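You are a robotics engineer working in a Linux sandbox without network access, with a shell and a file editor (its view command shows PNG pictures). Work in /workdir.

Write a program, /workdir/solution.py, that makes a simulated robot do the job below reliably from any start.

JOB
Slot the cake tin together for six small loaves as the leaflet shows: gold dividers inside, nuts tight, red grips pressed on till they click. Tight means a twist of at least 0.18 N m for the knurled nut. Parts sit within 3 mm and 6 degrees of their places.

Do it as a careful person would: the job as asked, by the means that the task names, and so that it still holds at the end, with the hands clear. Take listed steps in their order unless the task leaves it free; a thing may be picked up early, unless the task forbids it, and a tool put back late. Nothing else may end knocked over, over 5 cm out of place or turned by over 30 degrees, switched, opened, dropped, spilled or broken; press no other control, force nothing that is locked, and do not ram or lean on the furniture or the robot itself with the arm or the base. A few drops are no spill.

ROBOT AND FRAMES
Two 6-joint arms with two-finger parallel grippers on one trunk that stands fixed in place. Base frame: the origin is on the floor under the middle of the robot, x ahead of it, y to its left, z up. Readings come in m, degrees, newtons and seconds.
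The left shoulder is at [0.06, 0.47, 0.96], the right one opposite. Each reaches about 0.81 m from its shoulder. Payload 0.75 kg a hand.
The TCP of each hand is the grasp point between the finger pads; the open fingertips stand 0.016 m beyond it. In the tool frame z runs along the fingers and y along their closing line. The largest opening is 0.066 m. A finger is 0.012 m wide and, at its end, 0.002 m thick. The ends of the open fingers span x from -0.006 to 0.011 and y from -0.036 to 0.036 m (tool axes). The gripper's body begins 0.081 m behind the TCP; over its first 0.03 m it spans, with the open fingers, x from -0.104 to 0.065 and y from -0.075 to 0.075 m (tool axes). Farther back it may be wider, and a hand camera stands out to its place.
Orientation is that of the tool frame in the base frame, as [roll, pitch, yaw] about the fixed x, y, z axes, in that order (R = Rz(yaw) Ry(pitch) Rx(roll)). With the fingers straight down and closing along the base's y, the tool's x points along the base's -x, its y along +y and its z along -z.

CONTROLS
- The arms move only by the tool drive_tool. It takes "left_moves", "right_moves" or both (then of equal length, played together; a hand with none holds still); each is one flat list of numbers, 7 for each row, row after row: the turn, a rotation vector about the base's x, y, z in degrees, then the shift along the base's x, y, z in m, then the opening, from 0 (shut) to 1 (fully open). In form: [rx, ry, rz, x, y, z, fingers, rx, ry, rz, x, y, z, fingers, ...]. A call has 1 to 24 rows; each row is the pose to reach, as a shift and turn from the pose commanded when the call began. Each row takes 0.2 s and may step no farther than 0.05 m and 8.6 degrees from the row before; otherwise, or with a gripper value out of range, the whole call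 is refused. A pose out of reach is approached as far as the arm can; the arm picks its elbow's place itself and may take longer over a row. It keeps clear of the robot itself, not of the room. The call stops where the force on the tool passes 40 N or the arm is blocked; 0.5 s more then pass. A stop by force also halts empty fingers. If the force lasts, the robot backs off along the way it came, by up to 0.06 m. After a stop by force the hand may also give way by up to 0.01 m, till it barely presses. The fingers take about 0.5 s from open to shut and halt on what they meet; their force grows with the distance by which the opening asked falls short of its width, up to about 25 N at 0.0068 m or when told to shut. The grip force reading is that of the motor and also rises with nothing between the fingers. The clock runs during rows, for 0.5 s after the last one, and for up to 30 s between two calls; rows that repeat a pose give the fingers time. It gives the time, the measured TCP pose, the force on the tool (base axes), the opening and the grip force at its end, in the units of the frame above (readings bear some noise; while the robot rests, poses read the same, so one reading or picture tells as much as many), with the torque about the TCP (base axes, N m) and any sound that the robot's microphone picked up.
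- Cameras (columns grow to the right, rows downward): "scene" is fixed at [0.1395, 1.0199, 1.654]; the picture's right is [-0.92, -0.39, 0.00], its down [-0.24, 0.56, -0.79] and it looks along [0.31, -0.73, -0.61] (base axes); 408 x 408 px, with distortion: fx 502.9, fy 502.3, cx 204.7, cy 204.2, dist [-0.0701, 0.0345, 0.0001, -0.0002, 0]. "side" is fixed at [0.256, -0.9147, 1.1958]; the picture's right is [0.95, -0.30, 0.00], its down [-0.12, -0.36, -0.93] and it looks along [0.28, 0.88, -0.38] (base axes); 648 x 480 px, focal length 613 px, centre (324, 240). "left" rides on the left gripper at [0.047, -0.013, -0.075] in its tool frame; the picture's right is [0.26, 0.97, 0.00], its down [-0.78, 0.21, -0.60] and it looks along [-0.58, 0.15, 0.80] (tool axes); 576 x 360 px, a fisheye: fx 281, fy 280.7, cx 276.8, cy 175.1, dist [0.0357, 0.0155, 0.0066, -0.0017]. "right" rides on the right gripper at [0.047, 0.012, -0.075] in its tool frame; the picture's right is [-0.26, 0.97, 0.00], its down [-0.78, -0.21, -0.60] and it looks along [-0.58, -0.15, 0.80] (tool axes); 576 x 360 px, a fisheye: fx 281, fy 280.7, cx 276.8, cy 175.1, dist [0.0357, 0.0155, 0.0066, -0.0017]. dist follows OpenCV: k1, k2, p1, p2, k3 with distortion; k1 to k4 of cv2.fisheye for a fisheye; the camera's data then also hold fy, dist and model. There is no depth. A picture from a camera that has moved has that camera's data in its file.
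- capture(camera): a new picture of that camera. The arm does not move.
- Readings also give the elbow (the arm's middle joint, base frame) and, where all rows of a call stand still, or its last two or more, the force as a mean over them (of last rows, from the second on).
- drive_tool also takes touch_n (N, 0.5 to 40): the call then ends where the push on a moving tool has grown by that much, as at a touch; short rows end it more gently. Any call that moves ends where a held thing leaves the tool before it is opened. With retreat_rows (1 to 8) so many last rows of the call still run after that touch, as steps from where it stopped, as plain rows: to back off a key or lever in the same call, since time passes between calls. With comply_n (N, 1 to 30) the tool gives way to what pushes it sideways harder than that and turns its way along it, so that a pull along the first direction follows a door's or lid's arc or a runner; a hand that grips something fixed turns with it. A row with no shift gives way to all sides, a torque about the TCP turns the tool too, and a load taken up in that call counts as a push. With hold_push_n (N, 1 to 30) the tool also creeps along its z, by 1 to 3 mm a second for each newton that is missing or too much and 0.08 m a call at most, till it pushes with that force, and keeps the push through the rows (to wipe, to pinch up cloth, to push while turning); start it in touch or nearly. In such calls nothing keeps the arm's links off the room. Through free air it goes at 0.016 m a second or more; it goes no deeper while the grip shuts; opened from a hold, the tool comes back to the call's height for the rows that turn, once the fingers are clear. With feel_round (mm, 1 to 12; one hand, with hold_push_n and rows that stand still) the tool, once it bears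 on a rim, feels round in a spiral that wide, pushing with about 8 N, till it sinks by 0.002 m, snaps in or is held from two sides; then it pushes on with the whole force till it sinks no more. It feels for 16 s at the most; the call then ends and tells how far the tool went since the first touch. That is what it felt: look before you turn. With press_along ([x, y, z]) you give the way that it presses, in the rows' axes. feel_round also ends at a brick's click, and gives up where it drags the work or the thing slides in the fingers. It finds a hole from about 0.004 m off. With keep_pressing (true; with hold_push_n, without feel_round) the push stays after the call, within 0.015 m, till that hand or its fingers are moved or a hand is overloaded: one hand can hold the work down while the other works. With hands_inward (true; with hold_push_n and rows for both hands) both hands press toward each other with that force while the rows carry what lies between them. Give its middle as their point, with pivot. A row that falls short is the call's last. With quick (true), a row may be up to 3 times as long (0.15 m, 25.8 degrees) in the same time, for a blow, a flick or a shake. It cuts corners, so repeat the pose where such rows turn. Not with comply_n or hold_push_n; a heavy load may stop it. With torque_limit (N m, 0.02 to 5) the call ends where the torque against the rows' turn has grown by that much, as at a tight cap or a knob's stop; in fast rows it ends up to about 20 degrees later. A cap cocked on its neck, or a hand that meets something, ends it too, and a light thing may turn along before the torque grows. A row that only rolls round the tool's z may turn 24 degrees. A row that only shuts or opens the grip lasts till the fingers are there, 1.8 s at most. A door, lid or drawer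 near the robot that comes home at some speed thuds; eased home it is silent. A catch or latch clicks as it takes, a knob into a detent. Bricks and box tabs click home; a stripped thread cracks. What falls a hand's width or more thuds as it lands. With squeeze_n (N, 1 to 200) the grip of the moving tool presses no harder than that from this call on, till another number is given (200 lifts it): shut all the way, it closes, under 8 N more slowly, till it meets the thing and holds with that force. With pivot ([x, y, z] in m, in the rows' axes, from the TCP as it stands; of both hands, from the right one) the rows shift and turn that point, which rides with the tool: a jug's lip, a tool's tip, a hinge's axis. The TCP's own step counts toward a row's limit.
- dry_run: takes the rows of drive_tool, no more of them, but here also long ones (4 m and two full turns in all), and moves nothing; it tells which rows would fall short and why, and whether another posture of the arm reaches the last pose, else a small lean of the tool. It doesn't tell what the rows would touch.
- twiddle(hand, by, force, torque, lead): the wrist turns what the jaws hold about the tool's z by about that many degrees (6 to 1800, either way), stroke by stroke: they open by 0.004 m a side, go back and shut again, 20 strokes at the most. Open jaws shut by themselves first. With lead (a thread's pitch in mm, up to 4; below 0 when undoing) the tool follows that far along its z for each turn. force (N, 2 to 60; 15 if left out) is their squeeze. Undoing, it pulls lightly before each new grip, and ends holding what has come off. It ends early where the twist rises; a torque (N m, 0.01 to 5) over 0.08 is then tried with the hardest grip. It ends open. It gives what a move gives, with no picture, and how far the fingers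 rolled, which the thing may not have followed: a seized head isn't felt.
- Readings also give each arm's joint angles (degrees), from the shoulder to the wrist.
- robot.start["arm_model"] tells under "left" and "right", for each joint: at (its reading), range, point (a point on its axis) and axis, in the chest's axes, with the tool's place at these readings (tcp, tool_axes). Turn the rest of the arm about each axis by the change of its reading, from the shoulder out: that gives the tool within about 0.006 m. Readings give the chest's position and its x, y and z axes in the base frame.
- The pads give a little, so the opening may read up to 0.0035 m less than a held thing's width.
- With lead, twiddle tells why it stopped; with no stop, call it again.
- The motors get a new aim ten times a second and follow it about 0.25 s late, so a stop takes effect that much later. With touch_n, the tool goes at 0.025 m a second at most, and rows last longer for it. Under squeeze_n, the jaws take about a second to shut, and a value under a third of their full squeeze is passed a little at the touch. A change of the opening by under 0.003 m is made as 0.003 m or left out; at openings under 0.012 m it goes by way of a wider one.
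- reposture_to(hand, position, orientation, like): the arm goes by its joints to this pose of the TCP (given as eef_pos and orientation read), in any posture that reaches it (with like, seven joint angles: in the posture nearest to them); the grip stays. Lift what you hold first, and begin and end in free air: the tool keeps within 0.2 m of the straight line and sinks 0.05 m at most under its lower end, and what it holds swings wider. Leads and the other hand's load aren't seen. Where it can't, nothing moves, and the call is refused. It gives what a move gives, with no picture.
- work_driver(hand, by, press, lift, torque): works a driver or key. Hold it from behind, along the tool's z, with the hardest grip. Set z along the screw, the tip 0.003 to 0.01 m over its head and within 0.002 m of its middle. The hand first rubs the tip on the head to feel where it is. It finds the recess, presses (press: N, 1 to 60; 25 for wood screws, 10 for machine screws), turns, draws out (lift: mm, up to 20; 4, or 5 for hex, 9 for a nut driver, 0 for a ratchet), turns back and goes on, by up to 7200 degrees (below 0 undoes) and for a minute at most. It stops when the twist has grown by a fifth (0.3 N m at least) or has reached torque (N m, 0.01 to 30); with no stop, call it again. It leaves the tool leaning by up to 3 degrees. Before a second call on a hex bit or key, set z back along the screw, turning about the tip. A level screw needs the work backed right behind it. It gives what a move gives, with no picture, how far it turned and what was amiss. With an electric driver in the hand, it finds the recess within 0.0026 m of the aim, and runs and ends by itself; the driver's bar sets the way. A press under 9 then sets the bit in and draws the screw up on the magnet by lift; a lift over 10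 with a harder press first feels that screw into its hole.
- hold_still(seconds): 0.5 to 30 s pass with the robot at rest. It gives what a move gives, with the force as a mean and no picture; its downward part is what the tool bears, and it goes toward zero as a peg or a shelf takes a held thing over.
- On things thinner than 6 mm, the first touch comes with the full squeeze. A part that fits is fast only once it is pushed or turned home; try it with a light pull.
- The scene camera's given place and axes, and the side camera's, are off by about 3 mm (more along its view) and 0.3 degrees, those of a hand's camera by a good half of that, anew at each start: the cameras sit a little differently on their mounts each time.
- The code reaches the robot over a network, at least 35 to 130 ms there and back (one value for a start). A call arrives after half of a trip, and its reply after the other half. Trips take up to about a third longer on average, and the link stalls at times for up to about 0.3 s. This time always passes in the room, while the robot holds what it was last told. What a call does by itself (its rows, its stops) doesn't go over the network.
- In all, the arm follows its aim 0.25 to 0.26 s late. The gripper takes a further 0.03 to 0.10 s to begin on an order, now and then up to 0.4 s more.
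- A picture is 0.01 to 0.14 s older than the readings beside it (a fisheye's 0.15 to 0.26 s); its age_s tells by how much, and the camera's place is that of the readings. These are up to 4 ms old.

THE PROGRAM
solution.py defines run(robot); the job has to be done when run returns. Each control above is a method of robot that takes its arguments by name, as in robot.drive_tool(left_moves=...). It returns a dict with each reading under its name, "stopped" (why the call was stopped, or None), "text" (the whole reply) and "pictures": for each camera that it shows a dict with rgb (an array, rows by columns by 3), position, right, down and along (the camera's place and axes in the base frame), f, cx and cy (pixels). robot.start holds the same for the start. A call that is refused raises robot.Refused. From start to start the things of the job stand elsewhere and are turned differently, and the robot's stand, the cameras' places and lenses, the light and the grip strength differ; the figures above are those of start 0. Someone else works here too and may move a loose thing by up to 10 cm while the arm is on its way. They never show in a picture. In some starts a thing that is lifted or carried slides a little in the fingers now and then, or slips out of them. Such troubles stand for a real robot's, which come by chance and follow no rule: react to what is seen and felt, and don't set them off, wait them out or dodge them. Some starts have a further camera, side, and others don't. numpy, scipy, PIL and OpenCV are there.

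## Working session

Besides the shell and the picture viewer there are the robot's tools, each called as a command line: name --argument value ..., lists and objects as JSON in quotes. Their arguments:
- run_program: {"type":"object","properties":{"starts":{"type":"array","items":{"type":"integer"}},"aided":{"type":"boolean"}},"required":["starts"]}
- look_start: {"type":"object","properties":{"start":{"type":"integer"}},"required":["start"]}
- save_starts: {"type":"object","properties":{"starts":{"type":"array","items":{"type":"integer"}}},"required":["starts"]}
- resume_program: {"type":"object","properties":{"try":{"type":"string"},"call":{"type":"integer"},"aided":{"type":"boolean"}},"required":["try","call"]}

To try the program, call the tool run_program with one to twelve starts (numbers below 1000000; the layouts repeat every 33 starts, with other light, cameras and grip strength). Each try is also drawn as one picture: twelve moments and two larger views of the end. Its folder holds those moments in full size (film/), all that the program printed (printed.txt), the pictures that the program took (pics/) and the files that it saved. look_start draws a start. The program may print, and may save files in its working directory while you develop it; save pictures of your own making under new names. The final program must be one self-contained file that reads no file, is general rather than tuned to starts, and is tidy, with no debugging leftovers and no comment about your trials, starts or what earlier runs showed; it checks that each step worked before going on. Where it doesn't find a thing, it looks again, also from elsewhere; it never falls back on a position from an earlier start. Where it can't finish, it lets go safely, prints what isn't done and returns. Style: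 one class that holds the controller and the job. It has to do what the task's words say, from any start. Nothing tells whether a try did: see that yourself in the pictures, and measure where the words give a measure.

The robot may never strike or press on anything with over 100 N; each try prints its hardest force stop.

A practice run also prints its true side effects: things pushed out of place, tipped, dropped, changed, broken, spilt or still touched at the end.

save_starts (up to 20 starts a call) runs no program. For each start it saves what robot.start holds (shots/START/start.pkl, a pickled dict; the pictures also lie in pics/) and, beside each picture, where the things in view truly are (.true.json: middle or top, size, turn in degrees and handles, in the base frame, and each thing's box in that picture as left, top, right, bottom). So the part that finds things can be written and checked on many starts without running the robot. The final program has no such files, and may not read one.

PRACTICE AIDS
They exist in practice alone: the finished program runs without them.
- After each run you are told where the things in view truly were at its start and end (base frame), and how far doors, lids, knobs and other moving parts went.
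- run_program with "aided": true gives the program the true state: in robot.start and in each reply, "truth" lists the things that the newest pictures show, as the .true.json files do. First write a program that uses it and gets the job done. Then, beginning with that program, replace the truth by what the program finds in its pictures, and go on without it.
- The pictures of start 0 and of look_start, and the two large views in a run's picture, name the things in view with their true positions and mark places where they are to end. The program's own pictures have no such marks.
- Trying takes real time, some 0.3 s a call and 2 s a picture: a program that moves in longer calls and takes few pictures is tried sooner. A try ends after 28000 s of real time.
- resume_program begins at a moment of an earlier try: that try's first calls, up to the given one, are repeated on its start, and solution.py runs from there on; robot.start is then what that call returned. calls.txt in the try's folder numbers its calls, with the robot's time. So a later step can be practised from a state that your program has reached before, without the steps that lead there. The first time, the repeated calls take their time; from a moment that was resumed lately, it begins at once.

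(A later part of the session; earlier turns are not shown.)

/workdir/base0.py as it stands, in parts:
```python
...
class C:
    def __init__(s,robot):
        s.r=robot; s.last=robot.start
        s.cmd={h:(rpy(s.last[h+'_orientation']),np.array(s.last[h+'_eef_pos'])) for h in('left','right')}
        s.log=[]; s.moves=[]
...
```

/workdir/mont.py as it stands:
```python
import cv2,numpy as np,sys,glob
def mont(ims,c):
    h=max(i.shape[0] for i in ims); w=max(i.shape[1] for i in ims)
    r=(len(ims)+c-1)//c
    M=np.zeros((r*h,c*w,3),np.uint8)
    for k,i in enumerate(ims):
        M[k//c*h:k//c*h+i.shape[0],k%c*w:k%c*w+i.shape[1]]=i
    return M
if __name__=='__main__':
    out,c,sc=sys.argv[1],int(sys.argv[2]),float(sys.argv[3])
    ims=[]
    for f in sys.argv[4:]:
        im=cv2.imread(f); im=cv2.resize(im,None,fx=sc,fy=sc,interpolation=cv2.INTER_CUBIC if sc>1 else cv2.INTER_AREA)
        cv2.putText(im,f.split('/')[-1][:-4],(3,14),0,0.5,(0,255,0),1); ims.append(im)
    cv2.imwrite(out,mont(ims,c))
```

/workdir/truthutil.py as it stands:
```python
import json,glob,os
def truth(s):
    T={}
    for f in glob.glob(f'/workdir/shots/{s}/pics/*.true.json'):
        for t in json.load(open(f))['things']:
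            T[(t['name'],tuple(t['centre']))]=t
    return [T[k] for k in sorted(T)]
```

View /workdir/v/a.png

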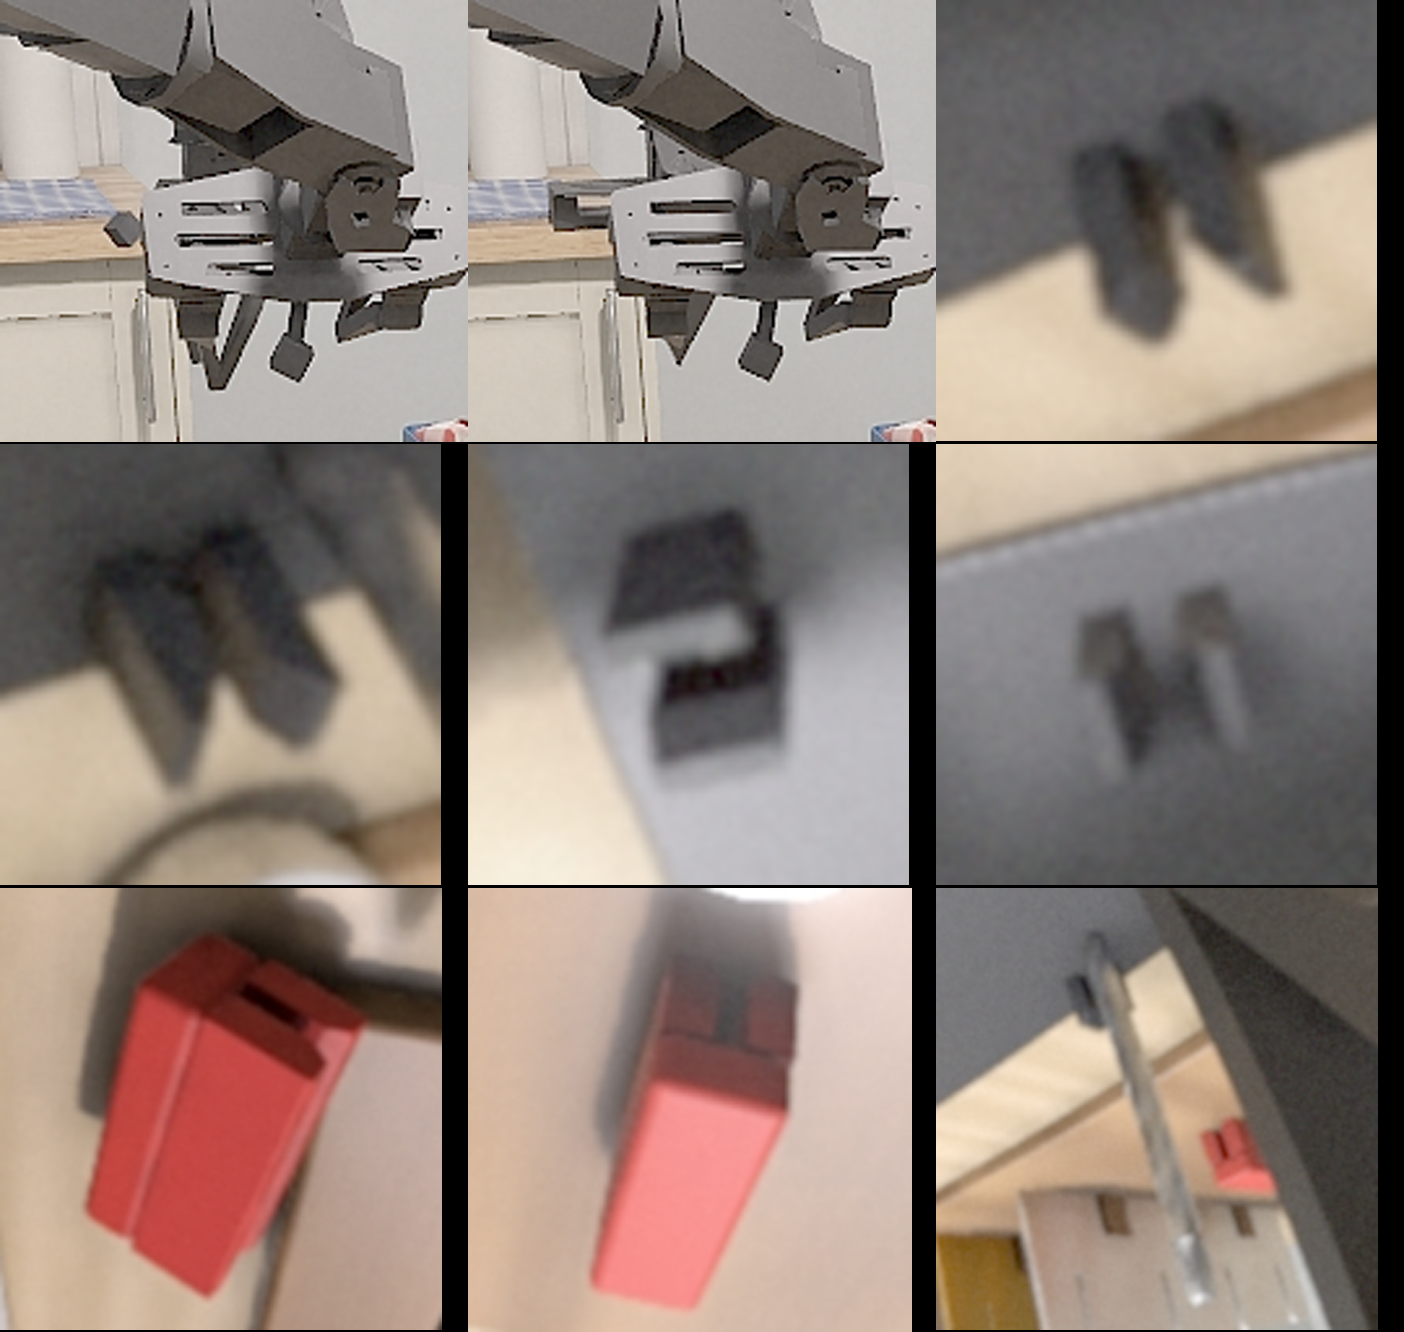

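```bash
cd /workdir; cat > p1_geo.py <<'E'
"""Slots the cake tin together: walls, dividers, nuts and grips."""
from types import SimpleNamespace as Record

import cv2
import numpy as np
from scipy.ndimage import maximum_filter, maximum_filter1d, uniform_filter1d
from scipy.spatial.transform import Rotation

MM = 0.001
DEG = np.pi / 180
X, Y, Z = np.eye(3)


# ---------------------------------------------------------------- geometry

def turn(vector):
    """Rotation matrix of a rotation vector."""
    return cv2.Rodrigues(np.asarray(vector, float))[0]


def turn_of(matrix):
    """Rotation vector of a rotation matrix or a pose."""
    return Rotation.from_matrix(matrix[:3, :3]).as_rotvec()


def pose(place=(0, 0, 0), axes=np.eye(3)):
    result = np.eye(4)
    result[:3, :3], result[:3, 3] = axes[:3, :3], place
    return result


def flat(x, y, z, yaw=0.0):
    return pose((x, y, z), turn(yaw * Z))


def nudge(step):
    """Pose of a small step: three shifts, then three turns."""
    return pose(step[:3], turn(step[3:]))


def step_of(frame):
    return np.r_[frame[:3, 3], turn_of(frame)]


def inverse(frame):
    return pose(-frame[:3, :3].T @ frame[:3, 3], frame[:3, :3].T)


def apply(frame, points):
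    return np.asarray(points, float) @ frame[:3, :3].T + frame[:3, 3]


def shifted(frame, shift):
    return pose(frame[:3, 3] + shift, frame)


def yaw_of(frame):
    return np.arctan2(frame[1, 0], frame[0, 0])


def wrap(angle, period=2 * np.pi):
    return (angle + period / 2) % period - period / 2


def length(vector):
    return np.linalg.norm(vector, axis=-1)


def unit(vector):
    return vector / (length(vector)[..., None] + 1e-12)


def angle_between(a, b):
    return np.arccos(np.clip(unit(a) @ unit(b), -1, 1))


def spread(shift_mm, turn_deg):
    """Standard deviations of a step, each given once or for the three axes."""
    return np.r_[np.broadcast_to(shift_mm, 3) * MM, np.broadcast_to(turn_deg, 3) * DEG]


def rpy_axes(angles):
    return Rotation.from_euler("xyz", angles, degrees=True).as_matrix()


def hand_axes(heading, lean=0.0, roll=0.0):
    """Fingers down, leaning towards the heading, then rolled about themselves."""
    return turn(heading * Z) @ turn(-lean * Y) @ np.diag([-1.0, 1, -1]) @ turn(roll * Z)

E
cat > p2_vis.py <<'E'

# ----------------------------------------------------------------- cameras

def camera_pose(shot):
    u, _, v = np.linalg.svd(np.column_stack([shot["right"], shot["down"], shot["along"]]))
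    return pose(shot["position"], u @ v)


def project(shot, points):
    """Pixels of points given in the camera's frame; those out of its cone land far outside."""
    x, y, z = np.moveaxis(points, -1, 0)
    k = shot.get("dist", np.zeros(5))
    radius = np.hypot(x, y) + 1e-12
    angle = np.arctan2(radius, z)
    if shot.get("model") == "fisheye":
        a2 = angle ** 2
        scale = angle * (1 + a2 * (k[0] + a2 * (k[1] + a2 * (k[2] + a2 * k[3])))) / radius
        u, v, wide = x * scale, y * scale, angle > 1.1
    else:
        x, y = x / np.maximum(z, 1e-3), y / np.maximum(z, 1e-3)
        r2 = x * x + y * y
        scale = 1 + r2 * (k[0] + r2 * (k[1] + r2 * k[4]))
        u = x * scale + 2 * k[2] * x * y + k[3] * (r2 + 2 * x * x)
        v = y * scale + k[2] * (r2 + 2 * y * y) + 2 * k[3] * x * y
        wide = angle > 0.95
    pixels = np.stack([shot["f"] * u + shot["cx"], shot.get("fy", shot["f"]) * v + shot["cy"]], -1)
    return np.where(wide[..., None], -1e3, pixels - PIXEL_CENTRE)


def rays(shot, pixels):
    """Unit directions, in the camera's frame, through the given pixels."""
    pixels = np.asarray(pixels, float).reshape(-1, 1, 2) + PIXEL_CENTRE
    matrix = np.array([[shot["f"], 0, shot["cx"]], [0, shot.get("fy", shot["f"]), shot["cy"]], [0, 0, 1]])
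    undo = cv2.fisheye.undistortPoints if shot.get("model") == "fisheye" else cv2.undistortPoints
    plain = undo(pixels, matrix, np.asarray(shot.get("dist", np.zeros(5)), float)).reshape(-1, 2)
    return unit(np.c_[plain, np.ones(len(plain))])


PIXEL_CENTRE = 0.5


def pick_up(image, pixels, outside=0):
    """Interpolated values of an image at an array (rows, columns, 2) of pixels."""
    pixels = pixels.astype(np.float32)
    return cv2.remap(image, pixels[..., 0], pixels[..., 1], cv2.INTER_LINEAR,
                     borderMode=cv2.BORDER_CONSTANT, borderValue=(outside,) * 4)


def in_picture(shot, pixels, border=3):
    rows, columns = shot["rgb"].shape[:2]
    return np.all((pixels > border) & (pixels < (columns - 1 - border, rows - 1 - border)), -1)


def make_view(shot, node, blocked=None):
    """A picture made ready for fitting. `node` is its camera, `blocked` masks what hides the scene."""
    rgb = shot["rgb"].astype(np.float32)
    fisheye = shot.get("model") == "fisheye"
    smooth = cv2.GaussianBlur(rgb, (0, 0), 1.0 if fisheye else 0.7)
    level = cv2.GaussianBlur(rgb.mean(2), (0, 0), 5)[..., None] + 25
    mix = np.array([[0.58, 0.58, 0.58], [1.4, 0, -1.4], [-1.0, 2.0, -1.0]], np.float32)
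    colours = smooth @ mix.T
    slopes = [cv2.Sobel(colours, cv2.CV_32F, dx, 1 - dx, ksize=3, scale=1 / 8) for dx in (1, 0)]
    if blocked is None:
        blocked = np.zeros(rgb.shape[:2], np.uint8)
    return Record(shot=shot, node=node, smooth=smooth, slopes=slopes, level=level[..., 0],
                  free=(blocked == 0).astype(np.float32), blur=1.6 if fisheye else 1.0)


# ------------------------------------------------------- shapes and frames

def make_node(frame, parent=None, shape=None, name=""):
    return Record(local=frame.copy(), parent=parent, shape=shape, name=name)


def world(node):
    return node.local if node.parent is None else world(node.parent) @ node.local


def hangs_on(node, other):
    return node is not None and (node is other or hangs_on(node.parent, other))


def make_shape(lines, boxes=(), rods=()):
    """Lines are rows of: point, tangent, half thickness, outward normal, trust, warmth.

    A line is the rim of a sheet: its near edge always shows, its far edge when the rim faces the camera.
    With a zero normal the half thickness spans a strip of which both edges show.
    Warmth tells whether the outside is more wood-coloured (1) or less (-1) than the inside.
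    Rods are upright cylinders (x, y, bottom, top, radius, trust); boxes (low, high) only hide.
    """
    return Record(lines=np.vstack(lines), boxes=np.array(boxes, float).reshape(-1, 2, 3), rods=list(rods))


def line(a, b, half, normal=(0, 0, 0), trust=1.0, warmth=0, spacing=4 * MM):
    a, b = np.array(a, float), np.array(b, float)
    count = max(1, int(round(length(b - a) / spacing)))
    points = a + np.outer((np.arange(count) + 0.5) / count, b - a)
    return np.c_[points, np.tile(np.r_[unit(b - a), half, normal, trust, warmth], (count, 1))]


def ring(centre, radius, half, count, trust=1.0):
    angles = np.arange(count) * 2 * np.pi / count
    out = np.c_[np.cos(angles), np.sin(angles), np.zeros(count)]
    return np.c_[centre + radius * out, np.cross(Z, out), np.tile(half * Z, (count, 1)), out,
                 np.tile([trust, 0], (count, 1))]


def sheet_rim(low, high, thin, sides=None, **options):
    """The four rims of a box that is thin along one axis."""
    low, high = np.array(low, float), np.array(high, float)
    middle, half = (low + high) / 2, np.diag(high - low) / 2
    across = [axis for axis in range(3) if axis != thin]
    lines = []
    for out, along in (across, across[::-1]):
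        for sign in (-1, 1):
            if sides is None or (out, sign) in sides:
                centre = middle + sign * half[out]
                reach = half[along] - unit(half[along]) * MM
                lines.append(line(centre - reach, centre + reach, half[thin], sign * unit(half[out]), **options))
    return lines


def box_edges(low, high, **options):
    """The twelve edges of a box, each as a rim of no thickness."""
    low, high = np.array(low, float), np.array(high, float)
    lines = []
    for along in range(3):
        a, b = [axis for axis in range(3) if axis != along]
        for at_a in (low[a], high[a]):
            for at_b in (low[b], high[b]):
                start, end = low.copy(), high.copy()
                start[[a, b]] = end[[a, b]] = at_a, at_b
                lines.append(line(start, end, np.zeros(3), **options))
    return lines


def hidden(eye, points, solids, slack=1.2 * MM):
    """Which points are hidden from the eye by the boxes of the solids, given as (pose, boxes)."""
    result = np.zeros(len(points), bool)
    reach = 1 - slack / length(points - eye)[:, None]
    for frame, boxes in solids:
        if len(boxes) and len(points):
            start = (eye - frame[:3, 3]) @ frame[:3, :3]
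            way = (points - eye) @ frame[:3, :3]
            times = (boxes - start) / np.where(np.abs(way) < 1e-9, 1e-9, way)[:, None, None]
            enter, leave = times.min(2).max(2), times.max(2).min(2)
            result |= ((enter < leave) & (enter < reach) & (leave > 0)).any(1)
    return result


def outline(shape, eye):
    """The edges of a shape as seen from the eye: pairs of points, tangents, outward ways, trust, warmth."""
    lines = shape.lines
    point, tangent, half, normal = (lines[:, i:i + 3] for i in (0, 3, 6, 9))
    sight = eye - point
    near = half * np.sign(np.sum(half * sight, 1))[:, None]
    both = np.sum(normal * sight, 1) >= 0
    first, second = point + near, point + np.where(both[:, None], -near, near)
    parts = [np.c_[first, second, tangent, normal, lines[:, 12:]]]
    for x, y, bottom, top, radius, trust in shape.rods:
        side = radius * unit(np.cross(Z, eye - (x, y, 0)))
        axis = line((x, y, bottom), (x, y, top), np.zeros(3), trust=trust)
        parts.append(np.c_[axis[:, :3] + side, axis[:, :3] - side, axis[:, 3:6], axis[:, 9:]])
    return np.vstack(parts)


# ------------------------------------------------------------ edge fitting

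def edge_samples(view, bodies, solids):
    """The visible edge points of the bodies in a view."""
    camera = world(view.node)
    rows = []
    for index, body in enumerate(bodies):
        frame = world(body)
        edges = outline(body.shape, apply(inverse(frame), camera[:3, 3]))
        rows.append(np.c_[apply(frame, edges[:, :3]), apply(frame, edges[:, 3:6]), edges[:, 6:9] @ frame[:3, :3].T,
                          edges[:, 9:12] @ frame[:3, :3].T, edges[:, 12:], np.full(len(edges), index)])
    rows = np.vstack(rows)
    back = inverse(camera)

    def pixels(points):
        return project(view.shot, apply(back, points))

    # Edges that lie well apart in the picture are measured one by one.
    apart = length(pixels(rows[:, :3]) - pixels(rows[:, 3:6])) > 5 * view.blur
    far = rows[apart]
    far[:, :3] = far[:, 3:6]
    rows[apart, 3:6] = rows[apart, :3]
    rows = np.vstack([rows, far])
    rows = rows[in_picture(view.shot, pixels(rows[:, :3])) & in_picture(view.shot, pixels(rows[:, 3:6]))]
    first, second = hidden(camera[:3, 3], rows[:, :3], solids), hidden(camera[:3, 3], rows[:, 3:6], solids)
    rows[second, 3:6] = rows[second, :3]
    rows[first, :3] = rows[first, 3:6]
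    rows = rows[~(first & second)]
    point = (rows[:, :3] + rows[:, 3:6]) / 2
    at = pixels(point)
    slope = np.stack([pixels(point + 1e-5 * axis) - at for axis in np.eye(3)], -1) / 1e-5
    run = np.einsum("nij,nj->ni", slope, rows[:, 6:9])
    normal = unit(run)[:, ::-1] * (1, -1)
    pull = np.einsum("ni,nij->nj", normal, slope)
    # Points that crowd together in the picture tell no more than one of them.
    trust = rows[:, 12] * np.minimum(1, length(run) * 4 * MM / (3 * view.blur))
    return Record(point=point, at=at, normal=normal, pull=pull, trust=trust, body=rows[:, 14].astype(int),
                  width=np.abs(np.sum(pull * (rows[:, :3] - rows[:, 3:6]), 1)),
                  warmth=rows[:, 13] * np.sign(np.sum(pull * rows[:, 9:12], 1)))


def edge_profiles(view, samples, shifts):
    """How much the picture looks like each sample's edge at each shift along its normal (0 to 1), and how sharply."""
    normal, width = samples.normal[:, None], samples.width[:, None]
    along = normal[..., ::-1] * (1, -1)
    centre = samples.at[:, None] + normal * shifts[:, None]
    across, beside = [], []
    for side in (-0.5, 0.5):
        spots = centre + side * width[..., None] * normal
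        dx, dy = (sum(pick_up(slope, spots + k * view.blur * along) for k in (-1, 0, 1)) / 3 for slope in view.slopes)
        across.append(dx * normal[..., :1] + dy * normal[..., 1:])
        beside.append(dx * along[..., :1] + dy * along[..., 1:])
    overlap = np.exp(-(width / (2 * view.blur)) ** 2)

    def energy(pair):
        return (np.sum((pair[0] + pair[1]) ** 2, -1) / (2 + 2 * overlap)
                + np.sum((pair[0] - pair[1]) ** 2, -1) / (2.15 - 2 * overlap))

    sharp = energy(across)
    faint = (0.035 / view.blur * pick_up(view.level, centre, 255)) ** 2
    score = sharp / (sharp + faint + 6 * energy(beside))
    warmer = samples.warmth[:, None] * (across[0] + across[1])[..., 1]
    score *= np.where(warmer < 0, 0.3, 1)
    return score, sharp, pick_up(view.free, centre) > 0.99


def measure(views, bodies, solids, free, scale, reach):
    """Edge profiles of all views, with the way in which each moves with the free nodes."""
    shifts = np.arange(-reach, reach + 0.1, 0.5 if reach < 12 else 1.0)
    parts = []
    for index, view in enumerate(views):
        samples = edge_samples(view, bodies, solids)
        if not len(samples.at):
            continue
        blocks = []
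        for node in free:
            frame = world(node)
            sign = np.array([hangs_on(body, node) for body in bodies], float) - hangs_on(view.node, node)
            pull = samples.pull @ frame[:3, :3] * sign[samples.body][:, None]
            blocks += [pull, np.cross(apply(inverse(frame), samples.point), pull)]
        parts.append((np.hstack(blocks) @ scale, *edge_profiles(view, samples, shifts), samples.trust, samples.body,
                      np.full(len(samples.at), index), samples.at, samples.normal))
    if not parts:
        return None
    moves, score, sharp, free_spot, trust, body, view, at, normal = map(np.concatenate, zip(*parts))
    left, middle, right = sharp[:, :-2], sharp[:, 1:-1], sharp[:, 2:]
    peak = np.pad((middle >= left) & (middle > right), ((0, 0), (1, 1))) & free_spot
    fine = np.pad(0.5 * (left - right) / np.minimum(left - 2 * middle + right, -1e-9), ((0, 0), (1, 1)))
    # A peak counts for less beside a much stronger one.
    rival = maximum_filter1d(sharp, 2 * int(2.5 / (shifts[1] - shifts[0])) + 1, axis=1)
    strength = np.where(peak, score * np.sqrt(sharp / (rival + 1e-9)), 0)
    best = np.argsort(-strength, 1)[:, :4 + int(reach) // 3]
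    where = np.take_along_axis(shifts + np.clip(fine, -1, 1) * (shifts[1] - shifts[0]), best, 1)
    return Record(moves=moves, shifts=shifts, strength=strength, open=free_spot, trust=trust, body=body, view=view,
                  at=at, normal=normal, where=where, how=np.take_along_axis(strength, best, 1))


def match(seen, step, tolerance):
    """For each sample the best edge near where the step puts it: its offset from there and its quality."""
    offset = seen.where - (seen.moves @ step)[:, None]
    quality = seen.how * np.exp(-0.5 * (offset / tolerance) ** 2)
    best = quality.argmax(1)[:, None]
    return np.take_along_axis(offset, best, 1)[:, 0], np.take_along_axis(quality, best, 1)[:, 0]


def settle(seen, state, step, tolerances):
    """Robust least squares on the measured profiles. Returns the step, its merit and its information."""
    for tolerance in tolerances:
        offset, quality = match(seen, step, tolerance)
        weighted = seen.moves.T * (seen.trust * quality / max(tolerance, EDGE_NOISE) ** 2)
        information = weighted @ seen.moves + np.eye(len(state))
        step = step + np.linalg.solve(information, weighted @ offset - state - step)
    merit = seen.trust @ match(seen, step, 1.0)[1] - 0.8 * np.sum((state + step) ** 2)
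    return step, merit, information


def search(seen, state, count):
    """Promising steps among many drawn from the prior."""
    draws = np.random.default_rng(0).standard_normal((count, len(state))) * np.linspace(0.3, 1.4, count)[:, None]
    draws -= state
    size = seen.shifts[1] - seen.shifts[0]
    span = max(3, len(seen.shifts) // 12) | 1
    table = uniform_filter1d(maximum_filter1d(seen.strength, span, axis=1), span, axis=1)
    table = np.where(seen.open, table - table.mean(1, keepdims=True), 0) * seen.trust[:, None]
    table = np.pad(table, ((0, 0), (1, 1))).astype(np.float32)
    rows = np.arange(0, len(table), 1 + len(table) // 500)
    moved = (draws @ seen.moves[rows].T).astype(np.float32)
    index = np.clip((moved - seen.shifts[0]) / size + 1.5, 0, table.shape[1] - 1).astype(np.int32)
    merit = table[rows, index].sum(1) - 0.3 * np.sum((draws + state) ** 2, 1)
    found = []
    while len(found) < 10 and merit.max() > -np.inf:
        best = merit.argmax()
        found.append(draws[best])
        merit[np.sqrt(np.mean((moved - moved[best]) ** 2, 1)) < span * size * 0.5] = -np.inf
    return found, span * size


EDGE_NOISE = 1.0


def fit(views, bodies, free, others=(), draws=2500, rounds=2):
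    """Moves the free nodes till the bodies' edges lie on those in the pictures.

    `free` pairs each node with its standard deviations (or a square root of its covariance) in its own frame;
    `others` only hide. Returns the share of edges found for each body and each node's remaining covariance.
    """
    nodes = [node for node, _ in free]
    scale = np.zeros((6 * len(free),) * 2)
    for i, (_, root) in enumerate(free):
        scale[6 * i:6 * i + 6, 6 * i:6 * i + 6] = np.diag(root) if np.ndim(root) == 1 else root
    scale = scale[:, np.abs(scale).sum(0) > 0]
    starts = [node.local.copy() for node in nodes]

    def look(state, reach):
        for node, start, step in zip(nodes, starts, (scale @ state).reshape(-1, 6)):
            node.local = start @ nudge(step)
        solids = [(world(body), body.shape.boxes) for body in list(bodies) + list(others)]
        return measure(views, bodies, solids, nodes, scale, reach)

    state = np.zeros(scale.shape[1])
    seen = look(state, 5)
    if seen is not None and draws:
        reach = np.clip(3 * np.percentile(length(seen.moves), 75), 5, 45) // 1
        seen = look(state, reach) if reach > 5 else seen
        steps, width = search(seen, state, draws)
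        tried = [settle(seen, state, step, np.geomspace(max(width, 2.0), 1.0, 6)) for step in [0 * state] + steps]
        tried.sort(key=lambda result: -result[1])
        rivals = [tried[0][0]]
        for step, merit, _ in tried[1:]:
            fresh = all(np.sqrt(np.mean((seen.moves @ (step - other)) ** 2)) > 1 for other in rivals)
            if fresh and merit > 0.75 * tried[0][1] and len(rivals) < 3:
                rivals.append(step)
    else:
        rivals = [state]
    results = []
    for state in rivals:
        for tolerances in [(2.5, 2, 1.5, 1.2, 1)] * (rounds - 1) + [(1.2, 1, 0.8, 0.8)]:
            seen = look(state, 5)
            if seen is None:
                break
            step, merit, information = settle(seen, state, 0 * state, tolerances)
            state = state + step
        else:
            results.append((merit, state, step, information, seen))
    if not results:
        look(0 * state, 1)
        return Record(merit=0.0, count=np.zeros(len(bodies)), share=np.zeros(len(bodies)), total=0.0, strain=0.0,
                      covariance=scale @ scale.T, seen=None)
    merit, state, step, information, seen = max(results, key=lambda result: result[0])
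    for node, start, change in zip(nodes, starts, (scale @ state).reshape(-1, 6)):
        node.local = start @ nudge(change)
    offset, quality = match(seen, step, 1.0)
    expected = seen.trust * seen.open[:, len(seen.shifts) // 2]
    count = np.bincount(seen.body, expected, len(bodies))
    found = np.bincount(seen.body, expected * quality, len(bodies))
    seen.offset, seen.quality = offset, quality
    return Record(merit=merit, count=count, share=found / (count + 1e-6), total=found.sum() / (count.sum() + 1e-6),
                  strain=length(state), covariance=scale @ np.linalg.solve(information, scale.T), seen=seen)

E
cat > p3_parts.py <<'E'

# --------------------------------------------------------------- the parts

TABLE = 0.74
PLATE_HALF, PLATE_THICK = 0.12, 2 * MM
STUD_AT, STUD_TOP, STUD_RADIUS = (0.1, 0.1), 0.084, 3 * MM
PEG_AT, PEG_HIGH = 0.108, 12 * MM
WALL_HALF, WALL_HIGH = 0.114, 0.07
LONG_ROWS, CROSS_ROWS = (-0.09, 0.0, 0.09), (-0.09, -0.03, 0.03, 0.09)
SLOT_HALF, SLOT_DEEP, SLOT_MOUTH = 1.5 * MM, 0.035, 3 * MM
BOARD_THICK, CLIP_AT = 8 * MM, 0.057


def wall_shape(slots, upward):
    """A wall along x, standing on its origin."""
    half, gap = MM * Y, SLOT_HALF + SLOT_MOUTH
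    cut, whole, out = (WALL_HIGH, 0, Z) if upward else (0, WALL_HIGH, -Z)
    root = cut - out[2] * SLOT_DEEP
    lines = [line((-WALL_HALF + MM, 0, whole), (WALL_HALF - MM, 0, whole), half, -out, 0.5 if upward else 1)]
    lines += [line((end * WALL_HALF, 0, MM), (end * WALL_HALF, 0, WALL_HIGH - MM), half, end * X) for end in (-1, 1)]
    lines += [line((slot, 0, root + out[2] * MM), (slot, 0, cut - out[2] * 4 * MM), SLOT_HALF * X) for slot in slots]
    boxes = [((-WALL_HALF, -MM, min(root, whole)), (WALL_HALF, MM, max(root, whole)))]
    ends = [-WALL_HALF - SLOT_HALF, *slots, WALL_HALF + SLOT_HALF]
    for a, b in zip(ends, ends[1:]):
        lines.append(line((a + gap, 0, cut), (b - gap, 0, cut), half, out, 1 if upward else 0.5))
        boxes.append(((a + SLOT_HALF, -MM, min(root, cut)), (b - SLOT_HALF, MM, max(root, cut))))
    return make_shape(lines, boxes)


def plate_shape():
    """The floor plate, on the table under its origin; the side walls run along x."""
    slab = (-PLATE_HALF, -PLATE_HALF, 0), (PLATE_HALF, PLATE_HALF, PLATE_THICK)
    lines, boxes = sheet_rim(*slab, 2, warmth=1), [slab]
    for x in (-PEG_AT, PEG_AT):
        for y in LONG_ROWS:
            for side in (-3.5 * MM, 3.5 * MM):
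                peg = (x - 4 * MM, y + side - 2 * MM, PLATE_THICK), (x + 4 * MM, y + side + 2 * MM, PEG_HIGH)
                boxes.append(peg)
    rods = [(i * STUD_AT[0], j * STUD_AT[1], 4 * MM, STUD_TOP - MM, STUD_RADIUS, 1.0) for i in (-1, 1) for j in (-1, 1)]
    return make_shape(lines, boxes, rods)


def stand_shape(half, rows):
    """A stand, on the table under its origin, with clips for walls that run along x."""
    board = (-half[0], -half[1], 0), (half[0], half[1], BOARD_THICK)
    lines, boxes = sheet_rim(*board, 2, trust=0.7), [board]
    for y in rows:
        for x in (-CLIP_AT, CLIP_AT):
            boxes.append(((x - 8 * MM, y - 5 * MM, BOARD_THICK), (x + 8 * MM, y + 5 * MM, 0.028)))
    return make_shape(lines, boxes)


LONG_WALL, CROSS_WALL = wall_shape(CROSS_ROWS, True), wall_shape(LONG_ROWS, False)
PLATE = plate_shape()
SMALL_ROWS, LARGE_ROWS = (0.02, 0.075, 0.13), (-0.09, -0.03, 0.03, 0.09)
SMALL_STAND, LARGE_STAND = stand_shape((0.135, 0.16), SMALL_ROWS), stand_shape((0.16, 0.135), LARGE_ROWS)

E
cat > dev.py <<'E'
import pickle,sys,time,glob,os
for f in sorted(glob.glob('/workdir/p[1-3]_*.py')): exec(open(f).read())
from mont import mont
from truthutil import truth
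np.set_printoptions(precision=4,suppress=True,linewidth=200)
def draw(view,bodies,others=(),res=None,vi=0,sc=2,crop=None,gamma=0.8):
    im=(255*(view.shot['rgb'][...,::-1]/255.)**gamma).astype(np.uint8)
    im=cv2.resize(im,None,fx=sc,fy=sc,interpolation=cv2.INTER_CUBIC)
    S=edge_samples(view,bodies,[(world(b),b.shape.boxes) for b in list(bodies)+list(others)])
    def P(p): return tuple(int(round(v*16)) for v in ((p+0.5)*sc-0.5))
    if len(S.at):
      fr=pick_up(view.free,S.at[None])[0]
      for a,n,w,f in zip(S.at,S.normal,S.width,fr):
        if f<0.99: continue
        for s in (-.5,.5): cv2.circle(im,P(a+s*w*n),10,(0,255,0),-1,cv2.LINE_AA,4)
    if res is not None and res.seen is not None:
        m=(res.seen.view==vi)&(res.seen.quality<0.2)&res.seen.open[:,len(res.seen.shifts)//2]
        for a in res.seen.at[m]: cv2.circle(im,P(a),14,(255,0,255),-1,cv2.LINE_AA,4)
    if crop: im=im[int(crop[1]*sc):int(crop[3]*sc),int(crop[0]*sc):int(crop[2]*sc)]
    return im
def scene_from_truth(T):
    g=lambda n:[t for t in T if t['name']==n]
    p=g('tin floor plate')[0]; plate=make_node(flat(*p['centre'][:2],TABLE,p['yaw']*DEG),shape=PLATE,name='plate')
    m=g('middle divider')[0]; F=flat(*m['centre'][:2],TABLE,m['yaw']*DEG)@flat(0,-0.075,0)
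    small=make_node(F,shape=SMALL_STAND,name='small')
    cw=g('cross divider')+g('end wall'); c=np.mean([t['centre'] for t in cw],0)
    large=make_node(flat(c[0],c[1],TABLE,cw[0]['yaw']*DEG),shape=LARGE_STAND,name='large')
    walls=[make_node(flat(0,y,BOARD_THICK),small,LONG_WALL) for y in SMALL_ROWS]+[make_node(flat(0,y,BOARD_THICK),large,CROSS_WALL) for y in LARGE_ROWS]
    return plate,small,large,walls
def start(s): return pickle.load(open(f'/workdir/shots/{s}/start.pkl','rb'))
E
python3 - <<'E'
from dev import *
d=start(0); plate,small,large,walls=scene_from_truth(truth(0))
shot=d['pictures']['side']; cam=make_node(camera_pose(shot)); v=make_view(shot,cam)
B=[plate,small,large]+walls
t=time.time(); r=fit([v],B,[(cam,spread(4,0.4))]+[(b,spread((0.4,0.4,0),(0,0,0.3))) for b in B[:3]]); print(time.time()-t,r.share,r.strain, step_of(inverse(camera_pose(shot))@cam.local))
cv2.imwrite('v/a.png',draw(v,B,res=r,sc=4,crop=(190,165,600,480)))
E
```

```text
0.36401987075805664 [0.7077 0.7761 0.7151 0.6794 0.6798 0.4041 0.8441 0.8356 0.8236 0.8485] 2.4622539524516656 [-0.0004  0.0002  0.003  -0.002   0.0001 -0.0001]
```

View /workdir/v/a.png

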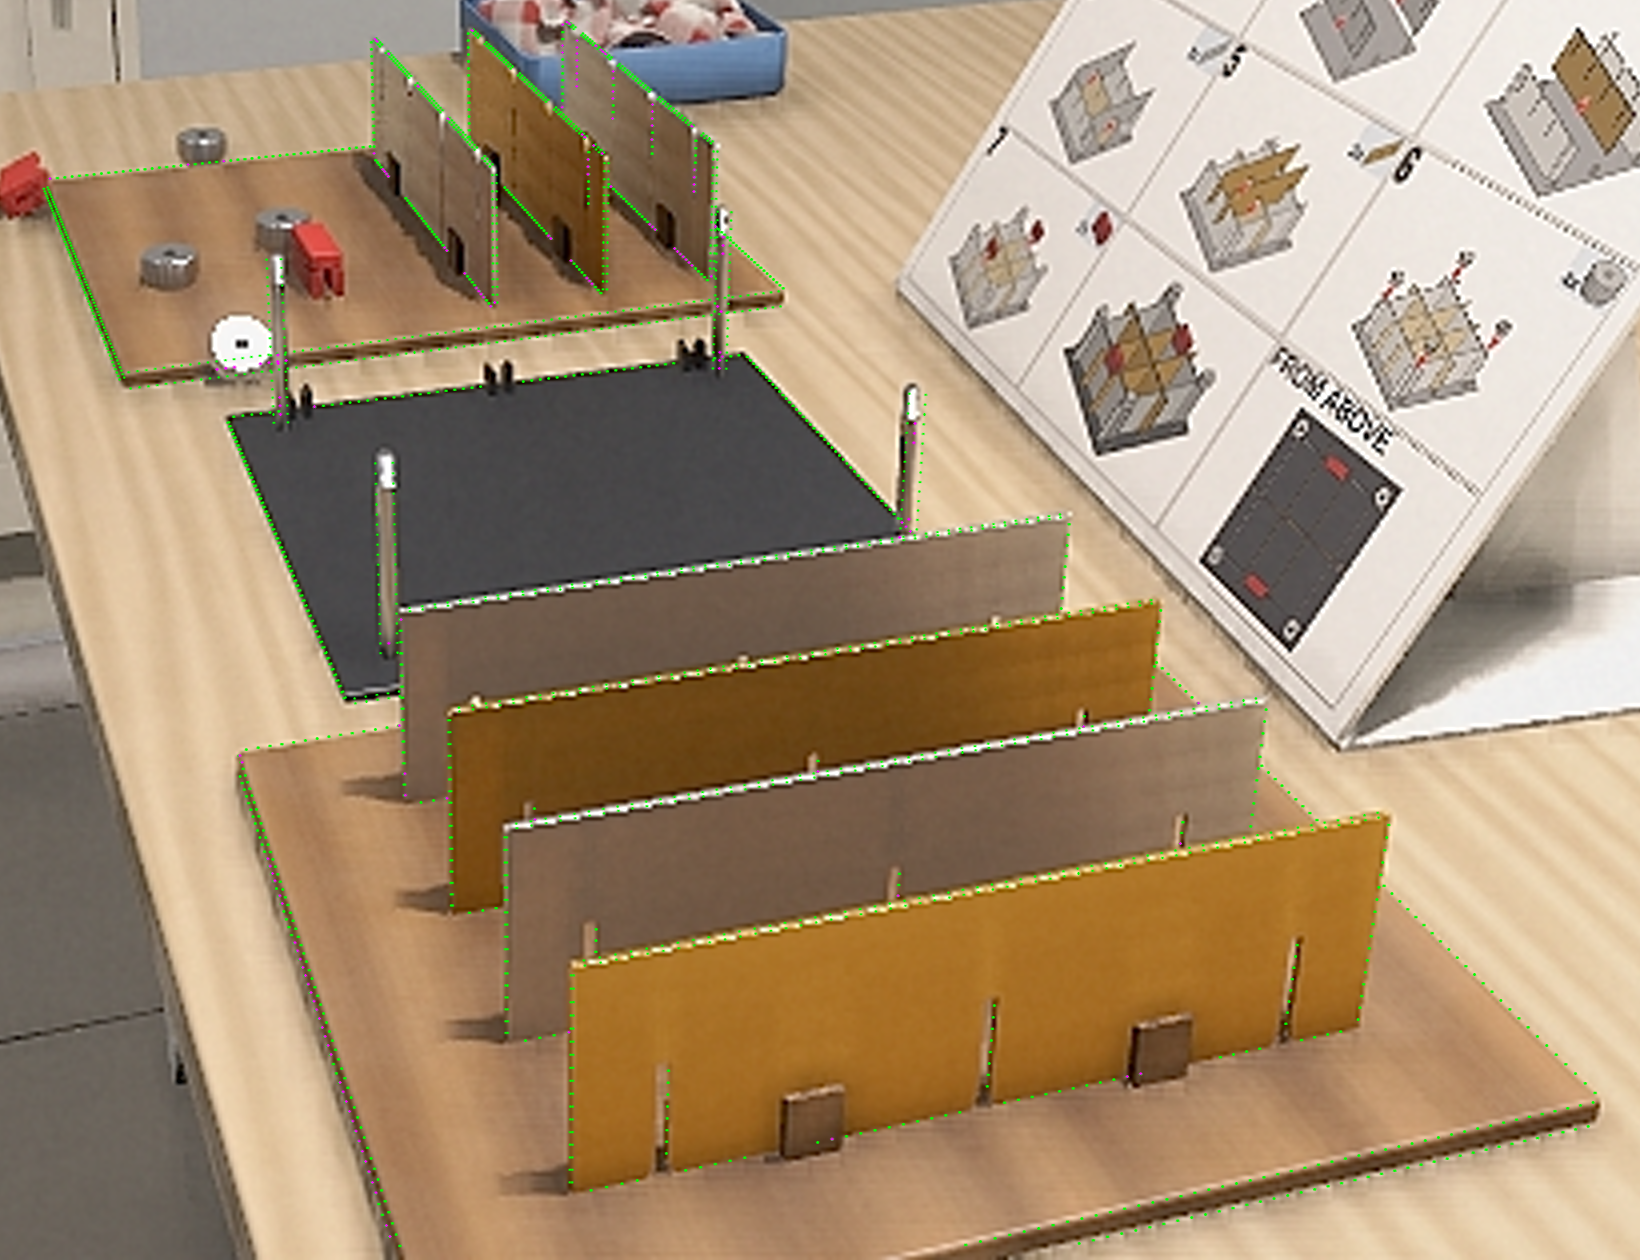

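```bash
cd /workdir; python3 - <<'E'
from dev import *
L=pickle.load(open('runs/004_start0/log.pkl','rb'))['log']
print(list(L[0]))
M=pickle.load(open('runs/004_start0/log.pkl','rb'))['moves']
ims=[]
for i in (12,14):
    im=L[i]['pictures']['left']['rgb'][...,::-1]
    print(M[L[i]['n_moves']-1][3]['left_finger_gap'])
    im=cv2.resize((255*(im/255.)**0.5).astype(np.uint8),None,fx=3,fy=3,interpolation=cv2.INTER_CUBIC)
    for x in range(0,576,20):
        cv2.putText(im,str(x),(3*x,250),0,0.4,(255,0,0),1)
        for y in range(80,360,20): cv2.circle(im,(3*x+1,3*y+1),1,(0,0,255),-1)
    for y in range(80,360,20): cv2.putText(im,str(y),(0,3*y),0,0.4,(255,0,0),1)
    ims.append(im[230:])
cv2.imwrite('v/a.png',mont(ims,1))
for i in (0,12):
    c=list(L[i]['pictures'])[0]; s=L[i]['pictures'][c]; m=M[L[i]['n_moves']-1][3]
    print(c,inverse(pose(m[c+'_eef_pos'],rpy_axes(m[c+'_orientation'])))@camera_pose(s))
print([M[L[i]['n_moves']-1][3]['left_finger_gap'] for i in range(12,17)],[M[L[i]['n_moves']-1][3]['right_finger_gap'] for i in range(5)])
E
```

```text
['stopped', 'text', 'taken', 'pictures', 'n_moves']
0.0659
0.0331
right [[-0.2559 -0.7754 -0.5773  0.0459]
 [ 0.9667 -0.2057 -0.1522  0.0121]
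 [-0.0008 -0.597   0.8023 -0.0755]
 [ 0.      0.      0.      1.    ]]
left [[ 0.2556 -0.7755 -0.5774  0.0475]
 [ 0.9668  0.205   0.1526 -0.0122]
 [ 0.0001 -0.5972  0.8021 -0.0749]
 [ 0.      0.      0.      1.    ]]
[0.0659, 0.05, 0.0331, 0.016, 0.0] [0.0659, 0.05, 0.0331, 0.0169, 0.0]
```

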